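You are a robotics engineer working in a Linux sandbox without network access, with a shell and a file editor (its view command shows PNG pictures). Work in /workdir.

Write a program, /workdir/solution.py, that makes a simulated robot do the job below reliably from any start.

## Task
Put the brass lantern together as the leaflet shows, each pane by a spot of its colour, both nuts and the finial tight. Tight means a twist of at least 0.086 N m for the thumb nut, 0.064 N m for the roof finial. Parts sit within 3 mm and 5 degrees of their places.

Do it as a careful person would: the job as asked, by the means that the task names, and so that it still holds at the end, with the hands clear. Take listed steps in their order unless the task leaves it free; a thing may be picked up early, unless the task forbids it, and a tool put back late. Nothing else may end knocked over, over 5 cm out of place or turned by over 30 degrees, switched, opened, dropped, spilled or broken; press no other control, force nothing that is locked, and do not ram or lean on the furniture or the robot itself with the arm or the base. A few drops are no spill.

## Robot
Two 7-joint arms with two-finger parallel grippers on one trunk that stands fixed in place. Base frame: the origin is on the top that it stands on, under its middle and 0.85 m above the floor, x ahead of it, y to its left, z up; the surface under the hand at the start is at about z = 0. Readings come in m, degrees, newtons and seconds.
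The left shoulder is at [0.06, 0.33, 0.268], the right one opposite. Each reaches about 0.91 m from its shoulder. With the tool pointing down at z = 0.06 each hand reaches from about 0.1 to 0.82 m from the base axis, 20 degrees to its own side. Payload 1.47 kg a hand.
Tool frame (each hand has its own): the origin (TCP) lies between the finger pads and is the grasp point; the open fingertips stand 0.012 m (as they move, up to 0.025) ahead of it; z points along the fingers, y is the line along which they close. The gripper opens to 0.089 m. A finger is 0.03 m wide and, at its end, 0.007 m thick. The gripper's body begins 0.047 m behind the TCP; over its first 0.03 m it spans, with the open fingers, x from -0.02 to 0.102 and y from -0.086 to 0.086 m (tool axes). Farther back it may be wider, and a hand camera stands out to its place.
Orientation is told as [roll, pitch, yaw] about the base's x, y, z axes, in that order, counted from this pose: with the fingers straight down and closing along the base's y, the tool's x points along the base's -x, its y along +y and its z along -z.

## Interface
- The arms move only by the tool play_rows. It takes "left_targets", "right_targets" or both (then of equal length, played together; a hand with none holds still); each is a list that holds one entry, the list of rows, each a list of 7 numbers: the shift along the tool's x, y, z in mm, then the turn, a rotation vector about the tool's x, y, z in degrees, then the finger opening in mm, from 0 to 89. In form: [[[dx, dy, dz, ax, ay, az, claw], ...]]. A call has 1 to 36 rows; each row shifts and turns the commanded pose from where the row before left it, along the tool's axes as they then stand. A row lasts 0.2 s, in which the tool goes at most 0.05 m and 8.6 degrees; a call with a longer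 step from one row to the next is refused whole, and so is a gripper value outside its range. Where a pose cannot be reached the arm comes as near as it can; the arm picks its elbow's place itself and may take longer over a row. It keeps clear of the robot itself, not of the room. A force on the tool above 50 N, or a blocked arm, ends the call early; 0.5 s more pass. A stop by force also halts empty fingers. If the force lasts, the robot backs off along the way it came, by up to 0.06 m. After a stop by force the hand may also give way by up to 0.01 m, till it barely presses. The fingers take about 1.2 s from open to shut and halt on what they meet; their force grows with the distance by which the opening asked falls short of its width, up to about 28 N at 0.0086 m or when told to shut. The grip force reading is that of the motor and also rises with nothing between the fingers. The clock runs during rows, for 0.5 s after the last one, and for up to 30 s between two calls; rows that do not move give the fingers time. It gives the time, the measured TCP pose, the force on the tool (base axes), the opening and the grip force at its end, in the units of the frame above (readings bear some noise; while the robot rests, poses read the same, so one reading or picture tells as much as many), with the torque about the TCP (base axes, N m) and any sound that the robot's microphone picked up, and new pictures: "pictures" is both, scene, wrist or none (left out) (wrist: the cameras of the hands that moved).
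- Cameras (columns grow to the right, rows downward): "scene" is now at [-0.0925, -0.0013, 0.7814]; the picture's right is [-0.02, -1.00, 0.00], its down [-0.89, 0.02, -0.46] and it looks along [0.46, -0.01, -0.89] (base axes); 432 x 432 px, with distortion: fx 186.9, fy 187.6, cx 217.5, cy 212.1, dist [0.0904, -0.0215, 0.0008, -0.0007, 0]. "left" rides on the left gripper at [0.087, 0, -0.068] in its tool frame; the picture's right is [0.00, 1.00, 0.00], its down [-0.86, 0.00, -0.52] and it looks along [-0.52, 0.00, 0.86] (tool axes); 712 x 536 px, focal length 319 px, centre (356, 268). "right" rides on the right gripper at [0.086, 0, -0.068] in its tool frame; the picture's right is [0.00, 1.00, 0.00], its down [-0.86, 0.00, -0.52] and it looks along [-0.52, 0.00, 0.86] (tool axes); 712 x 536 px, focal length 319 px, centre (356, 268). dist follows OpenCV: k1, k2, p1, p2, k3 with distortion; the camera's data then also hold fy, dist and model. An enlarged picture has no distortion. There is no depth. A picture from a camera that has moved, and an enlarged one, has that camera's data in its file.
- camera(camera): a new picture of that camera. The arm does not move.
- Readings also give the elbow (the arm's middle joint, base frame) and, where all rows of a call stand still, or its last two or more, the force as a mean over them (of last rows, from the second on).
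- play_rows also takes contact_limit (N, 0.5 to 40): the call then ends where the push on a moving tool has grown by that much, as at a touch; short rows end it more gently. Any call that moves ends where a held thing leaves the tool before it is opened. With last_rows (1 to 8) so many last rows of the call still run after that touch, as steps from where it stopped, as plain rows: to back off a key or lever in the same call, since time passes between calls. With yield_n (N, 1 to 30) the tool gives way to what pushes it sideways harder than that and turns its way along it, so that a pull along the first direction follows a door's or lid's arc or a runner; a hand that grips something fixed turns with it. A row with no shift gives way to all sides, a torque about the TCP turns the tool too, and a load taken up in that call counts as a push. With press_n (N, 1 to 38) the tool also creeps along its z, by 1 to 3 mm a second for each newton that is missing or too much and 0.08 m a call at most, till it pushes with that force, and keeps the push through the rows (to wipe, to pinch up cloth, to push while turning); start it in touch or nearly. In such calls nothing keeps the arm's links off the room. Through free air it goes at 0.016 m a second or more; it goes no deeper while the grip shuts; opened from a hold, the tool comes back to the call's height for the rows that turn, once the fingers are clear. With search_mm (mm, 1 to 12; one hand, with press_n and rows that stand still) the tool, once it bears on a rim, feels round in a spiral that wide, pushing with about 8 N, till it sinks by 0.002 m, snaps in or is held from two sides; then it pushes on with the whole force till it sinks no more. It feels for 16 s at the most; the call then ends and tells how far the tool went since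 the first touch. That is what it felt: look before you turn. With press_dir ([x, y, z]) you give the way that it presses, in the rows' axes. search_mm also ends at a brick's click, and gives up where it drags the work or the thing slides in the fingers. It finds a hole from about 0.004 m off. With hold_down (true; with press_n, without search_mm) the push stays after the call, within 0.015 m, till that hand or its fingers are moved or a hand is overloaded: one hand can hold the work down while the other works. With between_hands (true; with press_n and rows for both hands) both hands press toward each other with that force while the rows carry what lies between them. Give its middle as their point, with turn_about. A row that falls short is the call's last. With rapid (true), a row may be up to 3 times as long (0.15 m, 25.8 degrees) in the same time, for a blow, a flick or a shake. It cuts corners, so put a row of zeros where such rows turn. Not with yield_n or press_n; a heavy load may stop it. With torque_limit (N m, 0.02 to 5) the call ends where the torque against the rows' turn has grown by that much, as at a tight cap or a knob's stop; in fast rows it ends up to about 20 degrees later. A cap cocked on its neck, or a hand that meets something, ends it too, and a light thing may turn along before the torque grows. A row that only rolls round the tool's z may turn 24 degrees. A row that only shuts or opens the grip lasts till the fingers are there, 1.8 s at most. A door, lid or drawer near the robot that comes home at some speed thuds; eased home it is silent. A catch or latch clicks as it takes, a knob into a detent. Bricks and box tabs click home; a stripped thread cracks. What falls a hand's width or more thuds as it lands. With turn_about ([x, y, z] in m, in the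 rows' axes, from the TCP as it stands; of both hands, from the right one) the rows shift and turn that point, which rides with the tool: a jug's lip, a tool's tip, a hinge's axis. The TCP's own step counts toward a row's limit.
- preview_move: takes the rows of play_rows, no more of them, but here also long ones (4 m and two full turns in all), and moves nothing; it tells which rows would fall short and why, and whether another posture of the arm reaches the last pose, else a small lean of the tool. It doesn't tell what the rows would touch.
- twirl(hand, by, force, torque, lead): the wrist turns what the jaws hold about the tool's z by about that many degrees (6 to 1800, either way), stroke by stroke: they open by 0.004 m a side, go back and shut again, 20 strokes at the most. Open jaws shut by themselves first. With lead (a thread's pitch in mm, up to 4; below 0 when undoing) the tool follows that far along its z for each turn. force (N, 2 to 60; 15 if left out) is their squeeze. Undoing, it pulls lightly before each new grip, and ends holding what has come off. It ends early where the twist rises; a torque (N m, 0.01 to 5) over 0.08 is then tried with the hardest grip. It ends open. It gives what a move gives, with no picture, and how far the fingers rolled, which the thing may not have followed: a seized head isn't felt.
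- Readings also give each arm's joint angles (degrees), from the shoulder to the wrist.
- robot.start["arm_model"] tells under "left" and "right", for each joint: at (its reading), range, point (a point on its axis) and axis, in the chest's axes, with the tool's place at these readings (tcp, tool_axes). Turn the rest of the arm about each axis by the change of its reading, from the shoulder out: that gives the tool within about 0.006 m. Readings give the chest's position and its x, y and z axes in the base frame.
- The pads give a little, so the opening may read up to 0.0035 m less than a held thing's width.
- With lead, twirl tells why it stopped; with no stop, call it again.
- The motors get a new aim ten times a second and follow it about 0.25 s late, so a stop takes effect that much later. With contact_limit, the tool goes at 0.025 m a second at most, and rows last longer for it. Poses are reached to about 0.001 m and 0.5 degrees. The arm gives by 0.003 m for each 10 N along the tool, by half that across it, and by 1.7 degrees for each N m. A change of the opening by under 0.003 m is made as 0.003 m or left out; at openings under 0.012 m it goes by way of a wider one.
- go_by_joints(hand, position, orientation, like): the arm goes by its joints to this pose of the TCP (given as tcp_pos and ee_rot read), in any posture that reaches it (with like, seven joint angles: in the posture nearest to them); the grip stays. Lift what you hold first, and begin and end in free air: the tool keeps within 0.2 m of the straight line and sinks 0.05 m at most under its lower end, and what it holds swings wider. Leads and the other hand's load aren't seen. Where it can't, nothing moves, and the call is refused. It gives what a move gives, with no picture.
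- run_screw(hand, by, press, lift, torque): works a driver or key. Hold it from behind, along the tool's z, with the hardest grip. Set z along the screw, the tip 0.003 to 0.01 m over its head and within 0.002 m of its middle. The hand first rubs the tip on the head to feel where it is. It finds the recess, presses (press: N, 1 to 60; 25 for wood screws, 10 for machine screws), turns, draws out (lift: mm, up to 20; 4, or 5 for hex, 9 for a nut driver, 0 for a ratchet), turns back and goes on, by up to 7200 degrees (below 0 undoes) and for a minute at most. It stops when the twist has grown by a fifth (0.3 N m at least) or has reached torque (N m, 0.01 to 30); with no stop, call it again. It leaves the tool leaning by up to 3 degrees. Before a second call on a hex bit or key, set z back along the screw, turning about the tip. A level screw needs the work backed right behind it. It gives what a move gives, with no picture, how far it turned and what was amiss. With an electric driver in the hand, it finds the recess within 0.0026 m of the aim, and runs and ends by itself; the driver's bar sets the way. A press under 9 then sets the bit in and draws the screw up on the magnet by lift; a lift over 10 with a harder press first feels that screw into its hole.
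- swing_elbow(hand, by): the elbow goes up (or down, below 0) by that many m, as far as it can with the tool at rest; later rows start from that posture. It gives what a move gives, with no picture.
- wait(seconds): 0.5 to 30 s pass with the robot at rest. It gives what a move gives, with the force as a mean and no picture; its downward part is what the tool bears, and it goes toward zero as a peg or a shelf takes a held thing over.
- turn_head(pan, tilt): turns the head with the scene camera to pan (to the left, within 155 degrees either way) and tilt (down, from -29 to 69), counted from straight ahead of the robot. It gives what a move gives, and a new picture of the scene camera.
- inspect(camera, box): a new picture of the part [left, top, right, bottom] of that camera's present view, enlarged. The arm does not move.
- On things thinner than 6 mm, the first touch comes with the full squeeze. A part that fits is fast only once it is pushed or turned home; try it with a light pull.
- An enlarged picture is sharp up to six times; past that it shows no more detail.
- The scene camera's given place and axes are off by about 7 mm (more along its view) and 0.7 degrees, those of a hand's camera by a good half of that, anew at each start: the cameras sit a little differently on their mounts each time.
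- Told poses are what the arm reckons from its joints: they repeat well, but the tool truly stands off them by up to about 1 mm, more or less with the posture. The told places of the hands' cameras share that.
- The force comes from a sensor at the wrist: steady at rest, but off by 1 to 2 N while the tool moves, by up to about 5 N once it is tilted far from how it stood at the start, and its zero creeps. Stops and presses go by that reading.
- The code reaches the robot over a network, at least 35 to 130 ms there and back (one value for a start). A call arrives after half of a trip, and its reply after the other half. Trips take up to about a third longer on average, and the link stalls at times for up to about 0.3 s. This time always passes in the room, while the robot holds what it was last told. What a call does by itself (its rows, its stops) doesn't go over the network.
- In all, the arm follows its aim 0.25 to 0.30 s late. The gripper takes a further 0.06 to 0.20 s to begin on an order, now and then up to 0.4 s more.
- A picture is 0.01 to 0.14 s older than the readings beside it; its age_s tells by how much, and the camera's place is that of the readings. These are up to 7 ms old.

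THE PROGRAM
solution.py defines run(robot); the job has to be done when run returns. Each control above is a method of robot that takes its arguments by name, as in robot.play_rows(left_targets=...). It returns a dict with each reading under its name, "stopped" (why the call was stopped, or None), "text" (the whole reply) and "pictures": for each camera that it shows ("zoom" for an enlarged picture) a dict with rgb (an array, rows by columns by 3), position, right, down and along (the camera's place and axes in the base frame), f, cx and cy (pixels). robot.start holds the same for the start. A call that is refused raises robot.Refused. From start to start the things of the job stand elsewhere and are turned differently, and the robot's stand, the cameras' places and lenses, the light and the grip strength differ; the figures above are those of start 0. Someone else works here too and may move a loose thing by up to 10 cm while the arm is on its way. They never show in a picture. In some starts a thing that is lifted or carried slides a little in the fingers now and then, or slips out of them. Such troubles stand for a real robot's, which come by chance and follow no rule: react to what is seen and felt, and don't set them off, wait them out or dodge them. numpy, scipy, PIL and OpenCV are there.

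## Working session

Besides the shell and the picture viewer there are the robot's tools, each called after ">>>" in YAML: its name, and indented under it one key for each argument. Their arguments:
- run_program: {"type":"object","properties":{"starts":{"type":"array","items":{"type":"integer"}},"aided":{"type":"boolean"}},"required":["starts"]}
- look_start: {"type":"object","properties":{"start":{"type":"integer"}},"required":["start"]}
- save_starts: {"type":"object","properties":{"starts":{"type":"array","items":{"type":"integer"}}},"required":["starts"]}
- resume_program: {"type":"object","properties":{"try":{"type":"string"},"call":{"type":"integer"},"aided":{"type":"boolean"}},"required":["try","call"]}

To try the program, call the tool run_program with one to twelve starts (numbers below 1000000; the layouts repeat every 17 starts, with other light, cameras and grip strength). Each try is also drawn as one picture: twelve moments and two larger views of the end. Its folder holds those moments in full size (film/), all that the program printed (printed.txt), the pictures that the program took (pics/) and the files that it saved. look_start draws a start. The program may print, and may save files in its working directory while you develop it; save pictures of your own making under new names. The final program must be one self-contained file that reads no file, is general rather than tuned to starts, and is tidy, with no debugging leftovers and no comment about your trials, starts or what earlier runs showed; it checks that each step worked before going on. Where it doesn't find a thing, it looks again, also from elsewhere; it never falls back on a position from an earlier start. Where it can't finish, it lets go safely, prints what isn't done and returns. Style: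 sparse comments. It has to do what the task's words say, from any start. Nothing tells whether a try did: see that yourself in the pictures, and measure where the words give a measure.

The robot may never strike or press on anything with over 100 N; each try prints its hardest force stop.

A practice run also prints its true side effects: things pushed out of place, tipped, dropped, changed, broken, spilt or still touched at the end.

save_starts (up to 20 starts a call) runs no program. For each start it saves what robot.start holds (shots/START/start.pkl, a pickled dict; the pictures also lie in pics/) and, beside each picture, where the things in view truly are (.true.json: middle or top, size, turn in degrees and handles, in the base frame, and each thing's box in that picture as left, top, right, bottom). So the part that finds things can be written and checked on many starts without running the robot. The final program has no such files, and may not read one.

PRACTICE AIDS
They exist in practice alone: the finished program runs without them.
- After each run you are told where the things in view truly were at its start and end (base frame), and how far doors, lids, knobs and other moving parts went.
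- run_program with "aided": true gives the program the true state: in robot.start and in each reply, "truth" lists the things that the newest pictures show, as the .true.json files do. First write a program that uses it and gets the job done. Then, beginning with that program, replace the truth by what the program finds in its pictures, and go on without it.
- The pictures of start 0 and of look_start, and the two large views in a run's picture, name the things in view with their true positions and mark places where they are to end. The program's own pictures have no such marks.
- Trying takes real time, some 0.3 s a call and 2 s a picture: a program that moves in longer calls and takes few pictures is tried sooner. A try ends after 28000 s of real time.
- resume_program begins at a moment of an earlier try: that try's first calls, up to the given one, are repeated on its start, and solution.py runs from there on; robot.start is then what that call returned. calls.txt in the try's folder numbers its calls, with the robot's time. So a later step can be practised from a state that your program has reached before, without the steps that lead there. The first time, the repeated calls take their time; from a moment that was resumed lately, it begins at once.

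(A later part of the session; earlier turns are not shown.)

```bash
cd /workdir/dev; sed -n 295,360p job.py; cat plan.py
```

```text
    def sight_stud(self, load, top):
        """The pose at the tip of a threaded rod, measured past the part in the hand."""
        arm = load.arm
        view = arm.zoom(apply(top, STUD.points))
        T, share, _ = fit(STUD, top, [view], spread((2, 2, .3), .01), 3 * MM, [(load.part.kind.shape, arm.pose @ load.held)])
        log('stud', (T - top)[:3, 3] / MM, share, show=(view, STUD, T))
        return T if share > .3 else top

    # ---- handling

    def reach(self, arm, part, grasp, views=()):
        """Bring the open fingers round a part."""
        self.employ(arm)
        arm.fingers(grasp.opening)
        self.intent = arm, (planned := part.pose @ grasp.pose)
        self.travel(arm, planned @ shift(z=-STANDOFF))
        self.sight(arm, part, views)
        if not part.kind.symmetry:
            part.pose = part.pose @ spin(heading((inv(part.pose) @ planned)[:3, 1]) - heading(grasp.pose[:3, 1]))
        T = part.pose @ grasp.pose
        if not near(T, planned, .015, 15):
            raise Setback(f'the {part.kind.name} lies otherwise than it seemed')
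        arm.line(T @ shift(z=5 * MM - STANDOFF), pace=.01)
        if not arm.line(T, pace=.004, touch=TOUCH) and not near(arm.pose, T, 3 * MM):
            raise Setback(f'the hand met something above the {part.kind.name}')

    def pick(self, arm, part, grasp, views=()):
        self.reach(arm, part, grasp, views)
        arm.fingers(SHUT)
        log('grip', part.kind.name, arm.width, untwist(inv(part.pose @ grasp.pose) @ arm.pose) / spread(1, 1))
        if not max(grasp.width - 5 * MM, .4 * MM) < arm.width < grasp.width + 2.5 * MM:
            self.let_go(arm, max(arm.width, grasp.width))
            raise Setback(f'the fingers missed the {part.kind.name}')
        self.load, arm.holding, part.handled = Load(arm, part, grasp), grasp.width, True
        if part is not self.base:
            part.pose = None
        arm.line(shift(z=LIFT) @ arm.aim, pace=.008)
        return self.load

    def carry(self, load, goal):
        if load.part is self.base:
            load.arm.line(load.hand_at(goal), pace=.01)
        else:
            self.travel(load.arm, load.hand_at(goal), apply(load.held, load.part.kind.shape.points))

    def let_go(self, arm, width):
        self.load = None
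        arm.fingers(width + RELEASE)
        with contextlib.suppress(OutOfReach):
            arm.line(arm.aim @ shift(z=-STANDOFF), pace=.01)

    def lower(self, load, goal, entry):
        """Come down onto the goal from `entry` above it, giving way to the side; returns how far short it stopped."""
        arm, T = load.arm, load.hand_at(goal)
        arm.line(shift(z=entry + 8 * MM) @ T, shift(z=entry + 4 * MM) @ T, pace=.006)
        weight = arm.force
        for _ in range(5):
            arm.line(shift(z=-4 * MM) @ T, pace=.003, touch=TOUCH)
            short, push = arm.pose[2, 3] - T[2, 3], arm.force - weight
            log('lowered', untwist(inv(T) @ arm.pose)[:3] / MM, short / MM, push)
            if short < 2.5 * MM or np.linalg.norm(push[:2]) < max(push[2] / 5, .7) or push[2] > 2 * TOUCH:
                break
            step = shift(*unit(push[:2]) * .6 * MM)
            T = step @ T
            arm.line(step @ arm.aim)
from arm import *

# ---------------------------------------------------------------- planning

STANDOFF, LIFT = .045, .02
CLUTTER = .085
RELEASE = 7 * MM
FAR_LIMIT = .125
SLOPES = -50, -30, -15, 0, 10, 15, 20, 30, 35, 45, 55, 70
ROLLS = 0, -12, 12, -24, 24, -35, 35
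SLACKS = (6, 0), (3.5, 2)


class Grasp:
    """A tool pose in a part's frame; one that can stand the part up leans to its top by `slope` degrees."""

    def __init__(self, pose, width, cost=0., slack=7, slope=None, roll=0):
        self.pose, self.width, self.cost, self.opening = pose, width, cost, width + 2 * slack * MM
        self.slope, self.roll = slope, roll


@functools.cache
def top_grasps(kind):
    if kind is CROWN:
        places = [side(k) @ shift(PANE_CIRCLE) @ spin(a) for k in range(6) for a in (90, -90)]
    elif kind is BASE:
        places = [corner(k) @ spin(a) for k in (0, 3) for a in (90, -90)]
    else:
        places = [spin(a) for a in range(0, 360, 180 if kind in PANES.values() else 15)]
    back = shift(z=-fingertip(kind.width - 2 * MM))
    return [Grasp(P @ shift(z=kind.tip + PAD * np.sin(np.radians(abs(tilt)))) @ frame(turn([0, 1, 0], tilt) @ DOWN) @ back,
                  kind.width, cost + abs(tilt) / 10, slack)
            for P in places for tilt in (0, 10, -10, 16, -16, 25, -25) if abs(tilt) <= kind.tilt
            for slack, cost in ((7, 0), (3.5, 2))]


def deepest(T, pose, pads, board):
    """A grasp pushed on along the fingers as far as the ground allows."""
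    corners = apply(pose @ T, pads)
    return T @ shift(z=min(((corners[:, 2] - board.level(corners, MM)).min() - 1.5 * MM) / -(pose @ T)[2, 2], .012))


def side_grasps(kind, pose, board):
    """Grasps across a round part at this pose, which has its x axis as high as can be."""
    grasps, reach = [], fingertip(kind.width)
    line, rolls = np.outer(np.arange(*kind.band, MM), UP), ROLLS if abs(pose[2, 2]) < .98 else range(0, 360, 30)
    for slope, roll, (slack, extra) in itertools.product(SLOPES, rolls, SLACKS):
        R = turn(UP, roll) @ turn([0, 1, 0], -90 - slope)
        if (pose[:3, :3] @ R)[2, 2] > -.72:
            continue
        pads = np.vstack([hand_shape(round(kind.width / MM + 2 * gap), 2).points for gap in (0, slack)])
        lean, options = turn([0, 1, 0], -lean_for(kind, slope)) @ turn(UP, -roll), []
        for along in np.arange(-.01, kind.height + .02, MM):
            T = deepest(frame(R, (0, 0, along)) @ shift(z=-reach), pose, pads, board)
            x, _, z = apply(inv(T), line).T
            touched = line[(np.abs(x) < PAD - MM) & (z < reach - 1.5 * MM), 2]
            if len(touched) > 5:
                stands = (apply(T, pads) @ lean[2]).min() > (kind.shape.points @ lean[2]).min() + 2.5 * MM
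                stands = stands and slope + kind.lean > 30
                options.append((not stands, abs(touched.mean() - kind.band.mean()) / .01 + 8 / len(touched), along, T))
        extra += 6 * abs(pose[2, :3] @ R[:, 1])
        for lies, cost, _, T in [min(options), options[0], options[-1]] if options else []:
            grasps += [Grasp(T @ spin(flip), kind.width, cost + extra, slack,
                             None if lies or flip and slope < 50 else slope, roll) for flip in (0, 180)]
    return grasps


def end_grasps(kind, pose, board):
    """Grasps from end to end of a lying part, for places that leave no room beside it."""
    grasps, reach = [], fingertip(kind.height)
    for roll, aside, skew, (slack, extra) in itertools.product(ROLLS[:5], (0, -8, 8, -13, 13), (0, -10, 10), SLACKS):
        pads = np.vstack([hand_shape(round(kind.height / MM + 2 * gap), 2).points for gap in (0, slack)])
        T = frame(turn(UP, roll) @ turn([0, 1, 0], -90), kind.middle) @ spin(90 + skew) @ shift(aside * MM, 0, -reach)
        T = deepest(T, pose, pads, board)
        if kind is not CANDLE and apply(inv(T), kind.middle)[2] < reach - 3 * MM:
            cost = 2 + extra + (abs(roll) + abs(aside) + abs(skew)) / 10
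            grasps += [Grasp(T @ spin(flip), kind.height, cost, slack, None, roll) for flip in (0, 180)]
    return grasps


def lean_for(kind, slope):
    """Tilt at which a part held from the side is set down, so that the hand stays clear of the ground."""
    return np.clip(35 - slope, 0, kind.lean)


def clearance(T, width, points):
    """Least gap between the points and the hand on its way along its z axis to T."""
    p = apply(inv(T), points)
    p = p[(np.abs(p[:, :2]) < .19).all(1) & (p[:, 2] < .1)]
    p[:, 1] = np.abs(p[:, 1])
    low, high = hand_blocks(width).transpose(1, 0, 2)
    low[:, 2], high[0, 2] = -1, high[0, 2] - 4 * MM
    p, low, high = (a.astype(np.float32).T for a in (p, low, high))
    gaps = np.maximum(low[..., None] - p[:, None], p[:, None] - high[..., None]).clip(0)
    return np.sqrt((gaps ** 2).sum(0).min(initial=1))


class Planner:
    """Finds an arm, a grasp and a goal for one part, clear of the obstacle points."""

    def __init__(self, arms, board, obstacles, shunned, hang=0.):
        self.arms, self.board, self.obstacles, self.shunned = arms, board, obstacles, shunned
        self.height = obstacles[:, 2].max() + .055 + max(hang, .035)
        self.tree = cKDTree(obstacles)
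        self.feet = np.vstack([np.linspace(arm.shoulder * [1, 1, 0], arm.shoulder, 14) for arm in arms])
        self.known = {}

    def beyond(self, points):
        """How far points reach past the board's far edge and past its ends, where the counter is crowded."""
        x, y, _ = apply(inv(self.board.pose), points).T
        return x - self.board.half[0], np.abs(y) - self.board.half[1]

    def hand_cost(self, T, width, opening):
        key = (T[:3] + 1e-6).round(4).tobytes(), opening
            corners = np.vstack([apply(T, hand_shape(round(w / MM)).points) for w in (width, opening)])
            cost, (far, aside) = np.inf, self.beyond(corners)
            if (corners[:, 2] - self.board.level(corners, 0)).min() > .5 * MM and far.max() < FAR_LIMIT:
                close = self.obstacles[self.tree.query_ball_point(apply(T, [.02, 0, -.06]), .17)]
                gap = min(clearance(T, opening, close), clearance(T, opening, self.feet) - .06)
                if gap > 1.5 * MM:
                    cost = (4 * max(1 - gap / .015, 0) ** 2 + max(far.max() + .01, 0) / .012
                            + np.minimum(aside - .08, CLUTTER - corners[:, 2]).clip(0).max() / .01)
            self.known[key] = cost

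    def room(self, arm, T, joints):
        links = arm.links(joints)
        far, aside = self.beyond(links)
        gaps = [links[:, 2] - np.interp(aside, [0, .05], [BOARD_TOP, CLUTTER]), self.tree.query(links)[0],
                np.interp(links[:, 2], [.17, .27], [.065, FAR_LIMIT]) - far]
        return min(min(map(np.min, gaps)) - LINK, arm.room(T, joints))

    def reach(self, arm, T):
        """Cost of having this arm at T, and the step by which it rises from there."""
        key = (T[:3] + 1e-6).round(4).tobytes(), arm
            self.known[key], back = (np.inf, None), T @ shift(z=-STANDOFF)
            low = arm.solve(T)
            if low is not None and self.room(arm, T, low) > 0 and (middle := arm.solve(back, low)) is not None:
                postures = [(T, low), (back, middle)]
                postures += [arm.way_up(P, joints, self.height) for P, joints in postures]
                if all(postures) and (gap := min(self.room(arm, *posture) for posture in postures)) > 0:
                    cost = (3 * max(1 - gap / .03, 0) + ((np.linalg.norm((T[:3, 3] - arm.shoulder)[:2]) - .38) / .2) ** 2
                            + abs(low[4]) / 2 + 3 * max(abs(low[6]) - 2.5, 0)
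                            + sum(4 for other, P in self.shunned if other is arm and near(P, T, .02, 20)))
                    self.known[key] = cost, (postures[2][0] - T)[:3, 3]

    def goal(self, arm, grasp, goals, limit=np.inf):
        """Cost and index of the cheapest of the (cost, pose of the part) goals."""
        choice = None
        for index, (cost, pose) in enumerate(goals):
            T = pose @ grasp.pose
            if cost < limit:
                cost += self.hand_cost(T, grasp.width, grasp.width + RELEASE)
            if cost < limit:
                cost += self.reach(arm, T)[0]
            if cost < limit:
                limit, choice = cost, index
        return limit, choice

    def pick(self, part, grasps, goals, busy):
        """The cheapest (arm, grasp, index of one of goals(grasp)), or None."""
        cloud, order = part.cloud[::4] + [0, 0, LIFT], itertools.count()
        picks = [(grasp.cost + self.hand_cost(part.pose @ grasp.pose, grasp.width, grasp.opening) + .5 * (arm is not busy),
                  next(order), arm, grasp, False) for grasp in grasps for arm in self.arms]
        heapq.heapify(picks)
        least, choice = np.inf, None
        while picks and picks[0][0] + 1.5 < least:
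            cost, _, arm, grasp, reached = heapq.heappop(picks)
            if not reached:
                more, step = self.reach(arm, part.pose @ grasp.pose)
                if more < np.inf and min(self.tree.query(cloud + step * share, distance_upper_bound=.01)[0].min()
                                         for share in np.linspace(.07, 1, 12)) > 4 * MM:
                    heapq.heappush(picks, (cost + more, next(order), arm, grasp, True))
                continue
            rest, index = self.goal(arm, grasp, goals(grasp), least - cost)
            if index is not None:
                least, choice = cost + rest, (arm, grasp, index)
        return choice

    def access(self, T, width):
        """Cost of taking a part with the hand at T."""
        return self.hand_cost(T, width, width + .012) + min(self.reach(arm, T)[0] for arm in self.arms)

    def spots(self, origin, reserved, room=.035, count=14):
        """Free places on the board as (cost, point), the roomy and near ones first."""
        x, y = (np.arange(.03 - half, half - .029, .01) for half in self.board.half)
        points = apply(self.board.pose, [(a, b, BOARD_TOP) for a in x for b in y])
        taken = np.vstack([self.obstacles[self.obstacles[:, 2] > BOARD_TOP + MM], *reserved])
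        free = cKDTree(taken[:, :2]).query(points[:, :2])[0]
        cost = np.linalg.norm(points - origin, axis=1) / .3 + 3 * np.maximum(1 - (free - room) / .04, 0)
        cost += np.where(free > room, 0, np.inf) + np.maximum(.05 - self.board.inside(points), 0) / .02
        found = []
        while len(found) < count and cost.min() < np.inf:
            found.append((cost.min(), points[cost.argmin()]))
            cost[np.linalg.norm(points - found[-1][1], axis=1) < .03] = np.inf
        return found
```

```bash
cd /workdir/dev; cat arm.py parts.py
```

```text
from find import *

# ---------------------------------------------------------------- the arms

SHUT = 0.
WIDE = 89 * MM
PAD, LINK = 16 * MM, .05
TOUCH = 4.


class Setback(Exception):
    """A step did not go as planned."""


class OutOfReach(Setback):
    """The arm could not do what was asked of it."""


def told(reply, words):
    return words in (reply['stopped'] or '')


def fingertip(width):
    """How far the fingertips stand ahead of the TCP."""
    return np.sqrt(.055 ** 2 - (width / 2 - .0089) ** 2) - .03


def hand_blocks(width):
    """Blocks that hold one half of the hand, each as (low, high) corners in the tool frame."""
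    y, z = width / 2, fingertip(width)
    return np.array([[(-PAD, y, z - .04), (PAD, y + .0065, z)],
                     [(-.009, y, z - .04), (.009, y + .0135, z - .009)],
                     [(-.012, y - .002, z - .06), (.012, y + .022, z - .036)],
                     [(-.012, y - .002, z - .07), (.012, y + .036, z - .048)],
                     [(-.015, 0, z - .1), (.015, .056 + .34 * width, z - .06)],
                     [(-.028, 0, -.08), (.028, .05, -.047)],
                     [(-.039, 0, -.2), (.039, .05, -.07)],
                     [(-.06, 0, -.13), (0, .02, -.086)],
                     [(0, 0, -.11), (.11, .022, -.06)]])


@functools.cache
def hand_shape(width_mm, blocks=9):
    halves = hand_blocks(width_mm * MM)[:blocks].transpose(0, 2, 1) / MM
    return Shape(*(box(x, ys, z) for x, y, z in halves for ys in (y, -y[::-1])))


class Arm:
    def __init__(self, robot, name):
        self.robot, self.name, self.side = robot, name, 1 if name == 'left' else -1
        model = robot.start['arm_model'][name]
        chest = frame(np.transpose(robot.start['chest axes']), robot.start['chest position'])
        self.zero, self.limits = np.radians(model['at']), np.radians(model['range']).T + [[.07], [-.07]]
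        self.points, self.axes = apply(chest, model['point']), unit(model['axis']) @ chest[:3, :3].T
        self.home = chest @ frame(Rotation.from_matrix(np.transpose(model['tool_axes'])).as_matrix(), model['tcp'])
        self.shoulder = self.points[1]
        self.rest = frame(tool_axes(160 * self.side), self.shoulder + [-.12, .45 * self.side, .2])
        _, points, axes = self.forward(self.solve(self.rest))
        idle = np.vstack([np.linspace(points[1] * [1, 1, 0], points[1], 12), np.linspace(points[1], points[2], 12),
                          points[1] + np.outer([-.055, .055], axes[1])])
        self.others = cKDTree(np.vstack([idle * [1, -1, 1], np.linspace([-.07, 0, 0], [-.11, 0, .8], 20)]))
        self.mount, self.white = np.eye(4), None
        self.aim, self.claw, self.holding = np.eye(4), WIDE, None
        self.read(robot.start)
        self.camera = inv(self.pose) @ camera_pose(robot.start['pictures'][name])

    def forward(self, joints):
        """Tool pose, and a point and the direction of each joint's axis."""
        R, t, points, axes = np.eye(3), np.zeros(3), [], []
        turns = Rotation.from_rotvec(self.axes * (joints - self.zero)[:, None]).as_matrix()
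        for step, point, axis in zip(turns, self.points, self.axes):
            points.append(R @ point + t)
            axes.append(R @ axis)
            R, t = R @ step, t + R @ (point - step @ point)
        return frame(R, t) @ self.home, np.array(points), np.array(axes)

    def solve(self, T, seed=None):
        """Joint angles that reach T with the elbow up, or None."""
        if seed is None:
            azimuth = heading(T[:3, 3] - .2 * T[:3, 2] - self.shoulder)
            level = align(T[:3, 2], -UP) @ T[:3, 0]
            seed = np.radians([-self.side * azimuth, -20, 0, 120, 0, 70, wrap(self.side * (heading(level) - azimuth))])
        joints = seed.copy()
        for _ in range(60):
            P, points, axes = self.forward(joints)
            error = np.r_[(T - P)[:3, 3], .3 * Rotation.from_matrix(T[:3, :3] @ P[:3, :3].T).as_rotvec()]
            J = np.vstack([np.cross(axes, P[:3, 3] - points).T, .3 * axes.T])
            inverse = J.T @ np.linalg.inv(J @ J.T + 1e-4 * np.eye(6))
            step = inverse @ error - (np.eye(7) - inverse @ J) @ (joints * [0, 0, .5, 0, .15, 0, 0])
            joints += step * min(1, .3 / np.abs(step).max())
            joints[:6] = joints[:6].clip(*self.limits[:, :6])
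            if np.abs(step).max() < .003:
                break
        joints[6] = np.radians(wrap(np.degrees(joints[6])))
        return joints if np.linalg.norm(error) < MM and abs(joints[6]) < self.limits[1, 6] else None

    def links(self, joints):
        """Middles of the spheres that hold the wrist and the forearm."""
        T, points, axes = self.forward(joints)
        wrist, elbow = points[5], points[3]
        line = [apply(T, [0, 0, -.16]), points[6], wrist, wrist - axes[4] * (axes[4] @ (wrist - elbow)), elbow]
        return np.vstack([*(np.linspace(a, b, 8) for a, b in zip(line, line[1:])), wrist + np.outer([-.05, .05], axes[5])])

    def room(self, T, joints):
        """The gap left to the robot's own body and to the other arm at rest, and to the elbow's ends."""
        hand = apply(T, hand_shape(60).points)
        own = np.linalg.norm(np.c_[(hand - self.shoulder)[:, :2], np.maximum(.2 - hand[:, 2], 0)], axis=1)
        return min(self.others.query(self.links(joints))[0].min() - LINK - .11, self.others.query(hand)[0].min() - .1,
                   own.min() - .08, (joints[3] - .7) / 10, (3.05 - joints[3]) / 8)

    def way_up(self, T, joints, height):
        """Pose and joints to which the hand can rise from T, straight up or else back along its fingers; or None."""
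        for way in (UP, -T[:3, 2]):
            if way[2] > .72:
                P = shift(*way * max(height - T[2, 3], 0) / way[2]) @ T
                high = self.solve(P, joints)
                if high is not None and abs(high[6] - joints[6]) < 1 and self.room(P, high) > 0:
                    return P, high

    def read(self, reply):
        roll, pitch, yaw = reply[self.name + '_ee_rot']
        self.pose = frame(tool_axes(yaw, pitch, roll), reply[self.name + '_tcp_pos'])
        self.width, self.joints = reply[self.name + '_width'], np.radians(reply[self.name + '_joint angles'])
        self.force = np.array(reply[self.name + '_ft_force'])
        if reply['stopped'] or not near(self.aim, self.pose, 1.5 * MM, 1):
            self.aim = self.pose
        if self.holding and (self.width < max(self.holding - 8 * MM, .4 * MM) or told(reply, 'left the tool')):
            self.holding = None
            raise Setback('the part slipped out of the fingers')
        return reply

    def call(self, control, **arguments):
        try:
            return self.read(getattr(self.robot, control)(**arguments))
        except self.robot.Refused as refusal:
            self.aim = self.pose
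            raise OutOfReach(str(refusal))

    def play(self, steps, **options):
        rows = [[*(step[:3] / MM), *np.degrees(step[3:]), self.claw / MM] for step in steps]
        return self.call('play_rows', **{self.name + '_targets': [np.array(rows).tolist()]}, **options)

    def line(self, *targets, pace=.03, touch=None):
        """Go straight from target to target. With `touch` (N), stop at a contact and return False."""
        poses = [self.aim]
        for T in targets:
            start, whole = poses[-1], untwist(inv(poses[-1]) @ T)
            count = int(max(np.linalg.norm(whole[:3]) / pace, np.degrees(np.linalg.norm(whole[3:])) / 7) + .99)
            poses += [start @ twist(whole * (k + 1) / count) for k in range(count)]
        for k in range(0, len(poses) - 1, 36):
            part = poses[k:k + 37]
            self.aim = part[-1]
            reply = self.play([untwist(inv(a) @ b) for a, b in zip(part, part[1:])],
                              **({'contact_limit': touch} if touch else {}))
            if reply['stopped'] and touch:
                return False
            if reply['stopped']:
                raise Setback(reply['stopped'])
            if not near(self.pose, part[-1], 6 * MM):
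                log('short', [v for k, v in reply.items() if 'out of reach' in k], np.degrees(self.joints), self.pose[:3, 3])
                raise OutOfReach('the arm fell short')
        return True

    def rise(self, height):
        """Go up to this height; where the arm can't go straight, make for the middle of its range meanwhile."""
        top = self.way_up(self.aim, self.joints, height)
        for _ in range(6):
            left, inward = height - self.aim[2, 3], self.shoulder + [.27, -.15 * self.side, 0] - self.aim[:3, 3]
            if left < 5 * MM:
                return
            with contextlib.suppress(OutOfReach):
                if top:
                    self.line(top[0])
                else:
                    self.line(shift(*unit(inward[:2]) * left / 2, left) @ self.aim, pace=.005, touch=TOUCH)
            top = None
        raise OutOfReach('the hand cannot get clear')

    def jump(self, T, joints):
        self.aim = T
        angles = Rotation.from_matrix(T[:3, :3] @ DOWN).as_euler('xyz', degrees=True)
        reply = self.call('go_by_joints', hand=self.name, position=T[:3, 3].tolist(), orientation=angles.tolist(),
                          like=np.degrees(joints).tolist())
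        if reply['stopped']:
            raise Setback(reply['stopped'])

    def fingers(self, opening):
        self.claw, self.holding = min(opening, WIDE), None
        self.play([np.zeros(6)])

    def view(self, box):
        picture = self.robot.inspect(camera=self.name, box=box)['pictures']['zoom']
        view = View(picture, self.mount, [(hand_shape(round(self.width / MM), 6), self.pose)])
        if self.white is None:
            self.white = white_of(view)
        view.masks = paints(view, self.white)
        return view

    def zoom(self, points, margin=12 * MM):
        """An enlarged picture of the place where these points are."""
        camera = self.robot.start['pictures'][self.name]
        p = apply(inv(self.pose @ self.camera @ self.mount), points)
        centre, depth = np.array([camera['cx'], camera['cy']]), p[:, 2:].clip(.03)
        low, high = ((p[:, :2] - margin) / depth).min(0), ((p[:, :2] + margin) / depth).max(0)
        half = centre * np.clip(((high - low) / 2 * camera['f'] / centre).max(), 1 / 6, 1)
        middle = ((low + high) / 2 * camera['f'] + centre).clip(half, 2 * centre - half)
        return self.view(np.r_[middle - half, middle + half].round().astype(int).tolist())
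from vis import *

# ---------------------------------------------------------------- the kit

BOARD_TOP = 12 * MM
ROD_CIRCLE, PANE_CIRCLE, SPOT_CIRCLE = 66 * MM, 57.2 * MM, 37 * MM
FLOOR, CROWN_SEAT, ROOF_SEAT, SHORT_ROD_TOP, ROD_TOP = 16 * MM, 91 * MM, 99 * MM, 104 * MM, 126 * MM
ROOF_PLATE, NECK_TOP, STUD_TOP = 14.3 * MM, 64.3 * MM, 74.6 * MM
PANE_HALF, RACK_TOP = 22 * MM, 14 * MM
PITCH, THREAD = 1., 6 * MM
COLOURS = ('red', 'green', 'blue')


def corner(k):
    return spin(60 * k) @ shift(ROD_CIRCLE)


def side(k):
    return spin(60 * k + 30)


def base_solids():
    solids = [lathe([(81, 0), (81, 4.8)], 6), lathe([(78.2, 4.8), (78.2, 16)], 6),
              lathe([(22, 16), (22, 21.5), (19, 21.5), (17.8, 20.3), (17.8, 16.1)], 24)]
    for k in range(6):
        tip = [(2.85, 124.4), (2, 125.6)] if k % 3 == 0 else [(2.85, 100.5), (1, 103.9)]
        solids.append(placed(lathe([(2.85, 16), *tip], 10), corner(k)))
        solids += [placed(box(x, (-22.1, 22.1), (16, 21.7)), side(k)) for x in ((49.2, 53.4), (61.4, 65.4))]
        solids.append(placed(circle(8.85, 16), side(k) @ shift(SPOT_CIRCLE)))
    return solids


def crown_solids():
    boss = lathe([(3.9, 0), (9.5, 0), (9.5, 8), (3.9, 8), (3.9, .1)], 14)
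    bars = [box(x, (-27, 27), (0, 8)) for x in ((46.5, 52.5), (61.7, 67.7))]
    return [placed(boss, corner(k)) for k in range(6)] + [placed(bar, side(k)) for k in range(6) for bar in bars]


def roof_solids():
    dome = [(38 * np.cos(t), 14.3 + 35.6 * np.sin(t)) for t in np.linspace(0, 1.28, 6)]
    return [lathe([(76.6, 0), (76.6, 11.3)], 6), lathe([(78, 11.3), (78, 14.3)], 6), lathe(dome, 24),
            lathe([(11, 48.4), (11, 64.3)]), lathe([(2.9, 64.3), (2.9, 73.4), (1.7, 74.6)], 10),
            *(placed(circle(4.1, 14.3), corner(k)) for k in (0, 3))]


def pane_solids():
    rings = [box((-x, x), (-y, y), [z])[0] for x, y, z in ((20.8, .8, 0), (22, 2, 2.7), (22, 2, 90.3), (20.8, .8, 93))]
    lines = [(-20, 2.7), (20, 2.7), (20, 90.3), (-20, 90.3)], [(0, 22.5), (12.3, 46.5), (0, 70.5), (-12.3, 46.5)]
    return [(np.vstack(rings), lathe([(1, 0)] * 4, 4)[1]),
            *((np.array([(x, y, z) for x, z in line]) * MM, []) for line in lines for y in (-2, 2))]


def rests(elevations, step, sweep=360):
    """Orientations in which to look for a part: its axis at these elevations, turned about the vertical."""
    return [turn(UP, yaw) @ turn([1, 0, 0], 90 - up) for up in elevations for yaw in range(0, sweep, step)]


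class Kind:
    """A type of part, with its sizes in mm.

    It is gripped across `width` within the `band` of heights above its foot; from above, the fingertips come down to
    the height `tip`, leaning by `tilt` degrees at most. It rights itself from a tilt of `lean` degrees and looks the same every `symmetry` degrees.
    """

    def __init__(self, name, solids, orientations, width=0, band=(0, 0), tip=0, tilt=0, lean=0, symmetry=0,
                 reversible=False, paint='brass'):
        self.name, self.shape, self.orientations, self.paint = name, Shape(*solids), orientations, paint
        self.width, self.band, self.tip, self.lean = width * MM, np.array(band) * MM, tip * MM, lean
        self.tilt, self.symmetry, self.reversible = tilt, symmetry, reversible
        self.height = self.shape.points[:, 2].max()
        self.radius = np.linalg.norm(self.shape.points[:, :2], axis=1).max()
        self.middle, self.large, self.flat = np.array([0, 0, self.height / 2]), self.radius > .05, paint in COLOURS


ANY_WAY = [[np.eye(3)] + rests([55], 45) + rests([0], 15) + rests([25, -25], 30)]
LEVEL = [rests([90], 6, 60)]
BASE = Kind('base', base_solids(), LEVEL, 5.7, tip=96, symmetry=180)
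ROOF = Kind('roof', roof_solids(), LEVEL, 22, tip=51, symmetry=180)
CROWN = Kind('crown', crown_solids(), LEVEL, 21.2, symmetry=60, reversible=True)
CUP = Kind('cup', [lathe([(17, 0), (17, 24), (13.3, 24), (11.75, 22.4), (11.75, 3.5)], 24)], ANY_WAY,
           34, (0, 24), 10, tilt=16, lean=15)
CANDLE = Kind('candle', [lathe([(11, 0), (11, 50)], 24), lathe([(.6, 50), (.6, 57)], 6)], ANY_WAY,
              22, (0, 50), 28, tilt=25, lean=3, paint='wax')
COLUMN = Kind('column', [lathe([(3.6, 8), (3.6, 1), (4.5, 0), (7.45, 0), (7.45, 5.5), (6.3, 8.6), (6.3, 29.5),
                                (7.5, 37.5), (6.3, 45.5), (6.3, 66.4), (7.45, 69.5), (7.45, 75), (4.5, 75),
                                (3.6, 74), (3.6, 67)], 16)],
              [[np.eye(3)], rests([0], 10, 180) + rests([20], 15)], 15, (33, 75), 54, tilt=25, reversible=True)
NUT = Kind('nut', [lathe([(3, 4), (3, 0), (10.35, 0), (10.35, 16), (6.5, 21), (1.95, 26)], 24)], ANY_WAY,
           20.6, (0, 16), 6, lean=22)
FINIAL = Kind('finial', [lathe([(3.3, 4), (3.3, 0), (9, 0), (9, 12.25)], 24),
                         lathe([(9, 12.25), (14.45, 17.2), (14.45, 28.4), (5.65, 35.4)], 24),
                         lathe([(5.65, 35.4), (2, 44.7)], 24)], ANY_WAY, 28.9, (17, 28), 12, lean=6)
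FALLEN = rests([0], 10, 180) + rests([60, 25], 15) + [R @ turn(UP, 90) for R in rests([0], 10, 180)]
PANES = {colour: Kind(colour + ' pane', pane_solids(), [rests([90], 10, 180), FALLEN], 4, (0, 93), 82,
                      tilt=25, symmetry=180, reversible=True, paint=colour) for colour in COLOURS}
SMALL = [*PANES.values(), COLUMN, CUP, FINIAL, NUT, CANDLE]
TORQUES = {NUT: .15, FINIAL: .12}
KIT = [BASE, ROOF, CROWN, *SMALL, *PANES.values(), *[COLUMN] * 5, NUT]
ROD_TIPS = Shape(*(placed(lathe([(2.85, 107), (2.85, 124.4), (2, 125.6)], 10), corner(k)) for k in (0, 3)))
ROOF_HOLES = Shape(*(placed(lathe([(4.1, 14.3), (4.1, 14.4)]), corner(k)) for k in (0, 3)))
STUD = Shape(lathe([(2.85, -10), (2.85, -1.3), (2, 0)], 16))
RACK = Shape(*(box((-25, 25), (y - 3, y + 3), (0, 14)) for y in (-5.5, 5.5)))
PEG = Shape(lathe([(3, 0), (3, 6), (1, 9)], 8))
RAILS = Shape(*(box((x - 5, x + 5), (-78, 78), (-8, 0)) for x in (-27, 27)))
```

```bash
cd /workdir/dev; cat find.py dbg.py full.sh res.sh sb.sh build.py ed.py
```

```text
from parts import *

# ---------------------------------------------------------------- finding things

CELL = 1.5 * MM
AREA = np.array([[.03, -.66], [.57, .66]])
GRID = np.stack(np.meshgrid(*(np.arange(a, b, CELL) for a, b in AREA.T), indexing='ij'), -1)


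def white_of(view):
    """Log colour of the grey counter, which makes up much of an overview."""
    log = np.log(view.rgb[::3, ::3].reshape(-1, 3) + 4.)
    log = log[(log[:, 1] > np.log(70)) & (log.max(1) < np.log(245))]
    warmth = log[:, 0] - log[:, 2]
    grey = log[np.abs(warmth - np.percentile(warmth, 25)) < .06]
    return np.median(grey - grey[:, 1:2], axis=0)


def paints(view, white):
    """Masks of the kit's materials, by colour ratios that shadows leave alone."""
    rgb = cv2.GaussianBlur(view.rgb.astype(np.float32), (0, 0), 1.)
    r, g, b = (np.log(rgb + 4) - white.astype(np.float32)).transpose(2, 0, 1)
    gold, warmth = g - b - .8 * (r - g), r - b
    masks = dict(brass=(gold > .4) & (r > g) & (r - g < .75), red=(r - g > .4) & (gold < 0),
                 green=(g - r > .06) & (g - b > .12), blue=(b - g > .12) & (b - r > .1),
                 wood=(gold > .08) & (gold < .4) & (warmth > .4))
    for colour in COLOURS:
        masks[colour] &= rgb.min(2) < 150
    wax = (warmth < .42) & (gold > .05) & (gold < .25) & (rgb[..., 1] > 50)
    masks['wax'] = cv2.morphologyEx(wax.astype(np.uint8), cv2.MORPH_OPEN, np.ones((5, 5), np.uint8)) > 0
    masks['ground'] = masks['wood'] | (np.abs(warmth) < .12) & (np.abs(gold) < .05) & (rgb[..., 1] < 200)
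    return masks


def silhouette(canvas, shape, T, to_pixels):
    for points, faces in shape.solids:
        if faces:
            hull = cv2.convexHull((to_pixels(apply(T, points)) * 8).clip(-1e5, 1e5).round().astype(np.int32))
            cv2.fillConvexPoly(canvas, hull, 1, shift=3)
    return canvas


def from_above(view, image, z):
    """The image as it falls on the level z, with rows along x and columns along y."""
    at = view.project(np.dstack([GRID[::8, ::8], np.full(GRID[::8, ::8].shape[:2], z)]))
    rows, columns = np.nonzero(((at > -200) & (at < view.size + 200)).all(2))
    if len(rows) < 20:
        return np.zeros(GRID.shape[:2], np.float32)
    H = cv2.findHomography(np.c_[columns, rows] * 8., at[rows, columns])[0]
    return cv2.warpPerspective(image.astype(np.float32), H, GRID.shape[1::-1],
                               flags=cv2.INTER_LINEAR | cv2.WARP_INVERSE_MAP)


class Board:
    """The wooden board; its frame has x across it and y along it."""

    def __init__(self, views):
        wood = np.max([from_above(view, view.masks['wood'], BOARD_TOP) for view in views], axis=0) > .5
        wood = cv2.morphologyEx(wood.astype(np.uint8), cv2.MORPH_OPEN, np.ones((7, 7), np.uint8))
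        labels = cv2.connectedComponents(cv2.dilate(wood, np.ones((15, 15), np.uint8)))[1] * wood
        cells = GRID[labels == np.bincount(labels[labels > 0], minlength=1).argmax()]
        corners = cv2.boxPoints(cv2.minAreaRect(cells.astype(np.float32)))
        across = min(corners[1] - corners[0], corners[2] - corners[1], key=np.linalg.norm)
        R = turn(UP, heading(across * np.sign(across[0])))
        low, high = np.percentile(cells @ R[:2, :2], [.3, 99.7], axis=0)
        self.half = (high - low) / 2 + MM
        self.pose = frame(R, R @ np.r_[(low + high) / 2, 0])

    def inside(self, points):
        """How far points lie within the board's rim (below 0: beyond it)."""
        return (self.half - np.abs(apply(inv(self.pose), points)[..., :2])).min(-1)

    def level(self, points, margin=-3 * MM):
        return np.where(self.inside(points) > -margin, BOARD_TOP, 0.)

    def rest(self, kind, R, xy):
        """Pose of a part that rests in orientation R with its middle over xy."""
        T = frame(R, np.r_[xy, 0] - R @ kind.middle)
        points = apply(T, kind.shape.cloud)
        return shift(z=(self.level(points) - points[:, 2]).max()) @ T


def evidence(view, paint, known):
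    """Per pixel: 1 where unexplained paint shows, -1 on bare ground, 0 where neither can be told."""
    covered = np.zeros(view.rgb.shape[:2], np.uint8)
    for shape, T in (*view.blockers, *known):
        silhouette(covered, shape, T, view.project)
    covered = cv2.dilate(covered, np.ones((7, 7), np.uint8)) > 0
    return np.where(covered, 0, np.where(view.masks[paint], 1., -1. * view.masks['ground'])).astype(np.float32)


def agreement(kind, T, views, images):
    """How well a part's silhouettes match the paint in the views' evidence, from 0 to 1."""
    painted, told = 0, 30
    for view, image in zip(views, images):
        if view.shows(apply(T, kind.middle)):
            body = silhouette(np.zeros(image.shape, np.uint8), kind.shape, T, view.project)
            inside, around = image[body > 0], image[halo(body, 1.5 * MM / view.pixel_size(T[:3, 3])) > 0]
            painted += (inside > 0).sum()
            told += (inside != 0).sum() + .2 * (inside == 0).sum() + (around > 0).sum()
    return painted / told


def halo(body, gap):
    inner, outer = (cv2.dilate(body, np.ones((2 * int(k * gap) + 1,) * 2, np.uint8)) for k in (1.3, 4.5))
    return outer - inner


def candidates(kind, views, images, board, orientations, zone, seeds):
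    """For each blob of paint within the zone, the poses whose silhouettes best cover it, one for each slope."""
    top = .02 if kind.large else np.median([np.ptp(kind.shape.points @ R[2]) for R in orientations])
    z = BOARD_TOP + top / 2
    layers = [from_above(view, image, z + dz * top) for dz in ((0, -.4, .4) if top > .04 else (0,))
              for view, image in zip(views, images)]
    paint = sum(m.clip(0) for m in layers) / np.maximum(sum(np.abs(m) for m in layers), 1)
    size = int(kind.radius / CELL)
    heat = zone * (cv2.blur(paint, (2 * size,) * 2) - cv2.blur(paint, (3 * size + 12,) * 2))
    reach = 8 + int(max(kind.radius, kind.height / 2 * (top < .04)) / CELL / 2)
    span = int(1.15 * np.linalg.norm(kind.shape.points - kind.middle, axis=1).max() / CELL) + 18
    maps = [np.pad(m, span + reach) for m in layers[:len(views)]]
    found = []
    while len(found) < seeds and heat.max() > (.01 if kind.flat else .03):
        i, j = np.unravel_index(heat.argmax(), heat.shape)
        cv2.circle(heat, (int(j), int(i)), size + 8, 0, -1)
        windows = [m[i:i + 2 * (span + reach) + 1, j:j + 2 * (span + reach) + 1] for m in maps]
        windows = [(view, w) for view, w in zip(views, windows) if (w[span:-span, span:-span] > 0).any()]
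        here = []
        for R in orientations:
            T = board.rest(kind, R, GRID[i, j])
            gain, area = np.zeros((2 * reach + 1,) * 2, np.float32), 1
            for view, window in windows:
                def to_cells(points):
                    ground = view.eye + (points - view.eye) * (z - view.eye[2]) / (points[:, 2:] - view.eye[2])
                    return ((ground[:, :2] - GRID[i, j]) / CELL + span)[:, ::-1]
                body = silhouette(np.zeros((2 * span + 1,) * 2, np.float32), kind.shape, T, to_cells)
                template = np.dstack([body, -halo(body, 1)])
                x, y, w, h = cv2.boundingRect(template.any(2).astype(np.uint8))
                part = window[y:y + h + 2 * reach, x:x + w + 2 * reach]
                gain += cv2.matchTemplate(np.dstack([part, part.clip(0)]), template[y:y + h, x:x + w], cv2.TM_CCORR)
                area += body.sum()
            step = np.array(np.unravel_index(gain.argmax(), gain.shape)) - reach
            here.append((gain.max() / np.sqrt(area * max(len(windows), 1)), R, GRID[i, j] + step * CELL))
        here.sort(key=lambda h: -h[0])
        tops = {tuple(abs(R[2]).round(1)): (gain, R, xy) for gain, R, xy in here[::-1] if gain > .6 * here[0][0] > 0}
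        found.append([board.rest(kind, R, xy) for _, R, xy in sorted(tops.values(), key=lambda h: -h[0])])
    return [guesses for guesses in found if guesses]


def sixth(kind, T, views, others=()):
    """The base and the roof look alike every 60 degrees, but for the long rods and their holes."""
    marks = ROD_TIPS if kind is BASE else ROOF_HOLES
    return max((T @ spin(a) for a in (0, 60, -60)),
               key=lambda P: fit(marks, P, views, spread(.7, .3), 1.5 * MM, others).merit)


def racked(kind, T):
    return kind.flat and abs(T[2, 2]) > .99


def refine(kind, guesses, views, others=(), level=None, restarts=0):
    """The best fit of a loose part that may lie or lean in any way."""
    views = [view for view in views if view.shows(apply(guesses[0], kind.middle), 0)]
    others = [(shape, T) for shape, T in others if np.linalg.norm((T - guesses[0])[:2, 3]) < .13]

    def fits(T, restarts):
        tilt = 1.5 if abs(T[2, 2]) > .998 and not kind.large else 15
        prior, pivot, around = spread(8, (tilt, tilt, tilt if kind.symmetry else .5)), shift(*kind.middle), others
        if racked(kind, T):
            prior, pivot, around = spread((8, 8, .01), (2, .01, 5)), np.eye(4), [*others, (RACK, T)]
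        steps = np.random.default_rng(0).normal(size=(restarts, 6)) * np.minimum(prior, spread(1.8, 2.5))
        return [fit(kind.shape, start, views, prior, 6 * MM, around, pivot, None if kind.symmetry else level,
                    500 if kind.large else 250) for start in (T, *(T @ pivot @ twist(s) @ inv(pivot) for s in steps))]

    found = best(f for T in guesses for f in fits(T, restarts))
    if kind in (CUP, CANDLE, NUT):
        found = best([found, *fits(found.pose @ shift(z=kind.band[1]) @ frame(DOWN), restarts // 2)])
    return found._replace(pose=sixth(kind, found.pose, views, others)) if kind is ROOF else found


def fill_paint(kind, T, views, images):
    """The pose near T at which a part's silhouettes best match the paint, whatever it rests on."""
    def moved(x):
        return T @ shift(*kind.middle) @ twist(x * spread(10, 15)) @ shift(*-kind.middle)
    options = dict(initial_simplex=np.vstack([np.zeros(6), np.eye(6)]), maxfev=200)
    return moved(minimize(lambda x: -agreement(kind, moved(x), views, images), np.zeros(6), method='Nelder-Mead',
                          options=options).x)


def pane_ends(kind, T, view, prior):
    """Correct a pane seen edge-on within its own plane, by the ends of its coloured top and of its brass edging."""
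    eye, brass = apply(inv(T), view.eye), view.masks['brass'].astype(np.float32)
    out, colour = np.array([np.sign(eye[0]), 0, 0]), view.masks[kind.paint] - brass
    marks = [(22 * out + 90.3 * UP, out, colour), (93 * UP - 20.8 * out, -out, colour), (22 * out + 2.7 * UP, -3 * UP, brass)]
    rows, top = [np.c_[np.diag(1 / prior), np.zeros(6)]], shift(z=kind.height)
    for point, way, image in marks:
        line = (point + np.outer(np.arange(-80, 81) * .2, way)) * MM
        at = view.project(apply(T, line + np.array([[[0, y * MM, 0]] for y in (-.6, 0, .6)]))).astype(np.float32)
        profile = cv2.remap(image, at[..., 0], at[..., 1], cv2.INTER_LINEAR, borderMode=cv2.BORDER_REPLICATE).mean(0)
        drop = np.convolve(profile, np.sign(np.arange(-8, 9)) / 8, 'valid') - np.abs(np.arange(-72, 73)) / 400
        if drop.max() > .5:
            seen = line[drop.argmax() + 8]
            normal = unit(np.cross(seen - eye, [0, 1, 0]))
            arm = point * MM - top[:3, 3]
            rows.append(np.r_[normal, np.cross(arm, normal), normal @ (seen - point * MM)] / (.3 * MM))
    rows = np.vstack(rows)
    log('marks', len(rows) - 6, rows[6:, 6] * .3)
    return T @ top @ twist(np.linalg.lstsq(rows[:, :6], rows[:, 6], rcond=None)[0]) @ inv(top)


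def find(wanted, views, board, known, zone):
    """(kind, pose) pairs for as many of the wanted kinds as can be told, beside the known (shape, pose) pairs."""
    wanted, known, found = list(wanted), list(known), []
    passes = [([kind], 1) for kind in wanted if kind.large] + [(SMALL, 1)] * (len(wanted) > 8) + [(SMALL, 2)]
    for kinds, depth in passes:
        fits = []
        for kind in (kind for kind in kinds if kind in wanted):
            images = [evidence(view, kind.paint, known) for view in views]
            for guesses in (guesses for orientations in kind.orientations[:depth] for guesses in
                            candidates(kind, views, images, board, orientations, zone, wanted.count(kind) + 3)):
                if kind.flat and not racked(kind, guesses[0]):
                    guesses = sorted((fill_paint(kind, T, views, images) for T in guesses),
                                     key=lambda T: -agreement(kind, T, views, images))
                if agreement(kind, guesses[0], views, images) > .3:
                    T, share, _ = refine(kind, guesses, views, known, board.level)
                    fits.append((share * agreement(kind, T, views, images), share, kind, T))
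        for _, share, kind, T in sorted(fits, key=lambda f: -f[0]):
            if kind in wanted:
                match = agreement(kind, T, views, [evidence(view, kind.paint, known) for view in views])
                find.log.append((kind.name, apply(T, kind.middle), share, match))
                if match > .45 and share * match > .25:
                    if racked(kind, T):
                        T = refine(kind, [T], views, known, board.level, 10).pose
                    wanted.remove(kind)
                    known.append((kind.shape, T))
                    found.append((kind, T))
    return found
find.log=[]
"""dev harness: logging, overlays, state saving for resume"""
import os; os.environ['OMP_NUM_THREADS']='1'
import sys,time,pickle,builtins,traceback
import numpy as np, cv2
cv2.setNumThreads(1)
np.set_printoptions(precision=4,suppress=True,linewidth=200)
ST=dict(n=0,calls=0,t=0)
def fmt(a):
    if isinstance(a,(float,np.floating)): return '%.4g'%a
    if isinstance(a,np.ndarray): return '['+' '.join('%.4f'%x if np.abs(a).max()<1 and len(a)<4 else '%.1f'%x for x in a.ravel())+']'
    if isinstance(a,list): return '['+' '.join(fmt(x) for x in a)+']'
    return str(a)
def pack(v): return dict(rgb=cv2.imencode('.png',v.rgb)[1],told=v.told,pose=v.pose,f=v.f,centre=v.centre,white=v.white,hand=v.hand)
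def log(*a,show=None,views=None):
    tag=''
    if a==('SAVE',): return save(JOB[0])
    if views: return pickle.dump(dict(views=[pack(v) for v in views]),open('views%04d.pkl'%ST['calls'],'wb'))
    if show:
        from vis import apply
        view,shape,T=show; im=(255*(view.rgb/255.)**.8).astype(np.uint8); p,_=view.outline(shape,T,500)
        for x,y in view.project(apply(T,p)): cv2.circle(im,(int(round(x)),int(round(y))),0 if len(p)>300 else 1,(0,255,255),-1)
        pickle.dump(dict(views=[pack(view)],T=T,what=a[:2],before=ST.get('before')),open('o%03d.pkl'%(ST['n']+1),'wb'))
        ST['n']+=1; tag='#%d'%ST['n']; cv2.imwrite('o%03d.jpg'%ST['n'],im[...,::-1],[1,88])
    print('%d/%.0f'%(ST['calls'],ST['t']),*map(fmt,a),tag,flush=True)
builtins.log=log
class Proxy:
    def __init__(s,r): s._r=r; s.start=r.start; s.Refused=r.Refused
    def __getattr__(s,n):
        f=getattr(s._r,n)
        def g(**k):
            ST['calls']+=1; r=f(**k); ST['t']=r.get('t',ST['t'])
            if r.get('stopped') and n!='twirl' and 'changed by as much as was asked' not in r['stopped']: log('  stop',n,r['stopped'][:150].replace('the force on the tool changed by as much as was asked; the commanded pose now lies on the row','TOUCH|').split('|')[0])
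            for key in r:
                if 'sound' in key or 'heard' in key: log('  sound',r[key])
            return r
        return g
import job as J
_view=J.Arm.view
def view(self,box):
    v=_view(self,box); v.white=self.white; v.hand=(round(self.width*1000),self.pose); return v
J.Arm.view=view
def load_views(f):
    out=[]
    D=pickle.load(open(f,'rb'))
    for d in D['views'] if isinstance(D,dict) else D:
        if d['rgb'].ndim<3: d['rgb']=cv2.imdecode(d['rgb'],1)
        T=d['told']; v=J.View(dict(rgb=d['rgb'],right=T[:3,0],down=T[:3,1],along=T[:3,2],position=T[:3,3],f=d['f'],cx=d['centre'][0]+.5,cy=d['centre'][1]+.5),blockers=[(J.hand_shape(d['hand'][0],6),d['hand'][1])])
        v.pose=d['pose']; v.masks=J.paints(v,d["white"]); v.white=d["white"]; v.hand=d["hand"]; out.append(v)
    return out
_zoom=J.Arm.zoom
def zoom(self,*a):
    ST['before']=[(p.kind.name,p.pose,p.seat) for p in JOB[0].parts]; return _zoom(self,*a)
J.Arm.zoom=zoom
JOB=[None]; _init=J.Job.__init__
def init(self,r): _init(self,r); JOB[0]=self
J.Job.__init__=init
KINDS=[J.BASE,J.ROOF,J.CROWN,*J.SMALL]
def save(job):
    d=dict(ST=dict(ST),start=job.arms[0].robot.start,job={k:v for k,v in job.__dict__.items() if k not in('arms','parts','base','busy','shunned','load','lookouts','intent')},busy=job.arms.index(job.busy) if job.busy else None,
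      parts=[{k:v for k,v in p.__dict__.items() if k!='kind'} for p in job.parts],arms=[{k:v for k,v in a.__dict__.items() if k!='robot'} for a in job.arms])
    pickle.dump(d,open('state%04d.pkl'%ST['calls'],'wb')); print('S%d'%ST['calls'],end=' ')
def load(robot,f):
    d=pickle.load(open(f,'rb')); ST.update(d['ST']); now=robot.start; robot.start=d['start']; job=J.Job(robot); job.__dict__.update(d["job"])
    for p,x in zip(job.parts,d['parts']): p.__dict__.update(x)
    for a,x in zip(job.arms,d['arms']): a.__dict__.update(x)
    job.busy=None if d['busy'] is None else job.arms[d['busy']]
    return job
#!/bin/bash
cat > /workdir/solution.py <<EOT
import sys; sys.path.insert(0,'/workdir/dev')
from dbg import *
def run(robot):
    try: J.run(Proxy(robot))
    except Exception: print(traceback.format_exc()[-700:])
EOT
#!/bin/bash
# res.sh TRY CALL [python line]: writes a solution.py that resumes from a saved state
cat > /workdir/solution.py <<EOT
import sys; sys.path.insert(0,'/workdir/dev')
from dbg import *
def run(robot):
    job=load(Proxy(robot),'/workdir/runs/$1/state%04d.pkl'%$2)
    try:
        ${3:-pass}
        job.assemble()
    except Exception: print(traceback.format_exc()[-500:])
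EOT
#!/bin/bash
# sb.sh RUN [context]: setbacks with context
for d in /workdir/runs/$1_start*; do echo "== $(basename $d) $(tail -1 $d/printed.txt | cut -c1-100)"; grep -B${2:-2} -h "^\(S[0-9]* \)\?setback\|Traceback\|Error" $d/printed.txt | cut -c1-${3:-190} | head -${4:-24}; done
"""build.py: concatenates the modules into /workdir/solution.py without the dev logging"""
import re,ast,sys
HEAD='''"""Assembles the brass lantern: base, cup, candle, columns, crown, panes, roof, thumb nuts and finial.

The hand cameras find each part by its colour and measure it by fitting its edges. Every part is measured again in the
hand and over its seat, and is lowered by touch. After a setback the whole board is looked over anew.
"""
'''
out=[]
for m in 'vis parts find arm plan job'.split():
    s=open('/workdir/dev/%s.py'%m).read()
    s=re.sub(r'^from (vis|parts|find|arm|plan) import \*\n','',s,flags=re.M)
    s=re.sub(r'^ *(log\(|find\.log).*\n','',s,flags=re.M)
    out.append(s.strip('\n'))
text=HEAD+'\n\n\n'.join(out)+'\n'
ast.parse(text)
open(sys.argv[1] if len(sys.argv)>1 else '/workdir/solution.py','w').write(text)
print(len(text.splitlines()),'lines; longest',max(map(len,text.splitlines())))
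def sub(f,a,b):
    s=open(f).read(); assert s.count(a)==1,(f,a[:60],s.count(a)); open(f,'w').write(s.replace(a,b))
def between(f,a,z,b):
    s=open(f).read(); assert s.count(a)==1,(f,a[:60],s.count(a)); i=s.index(a); j=s.index(z,i) if z else len(s); open(f,'w').write(s[:i]+b+s[j:])
```

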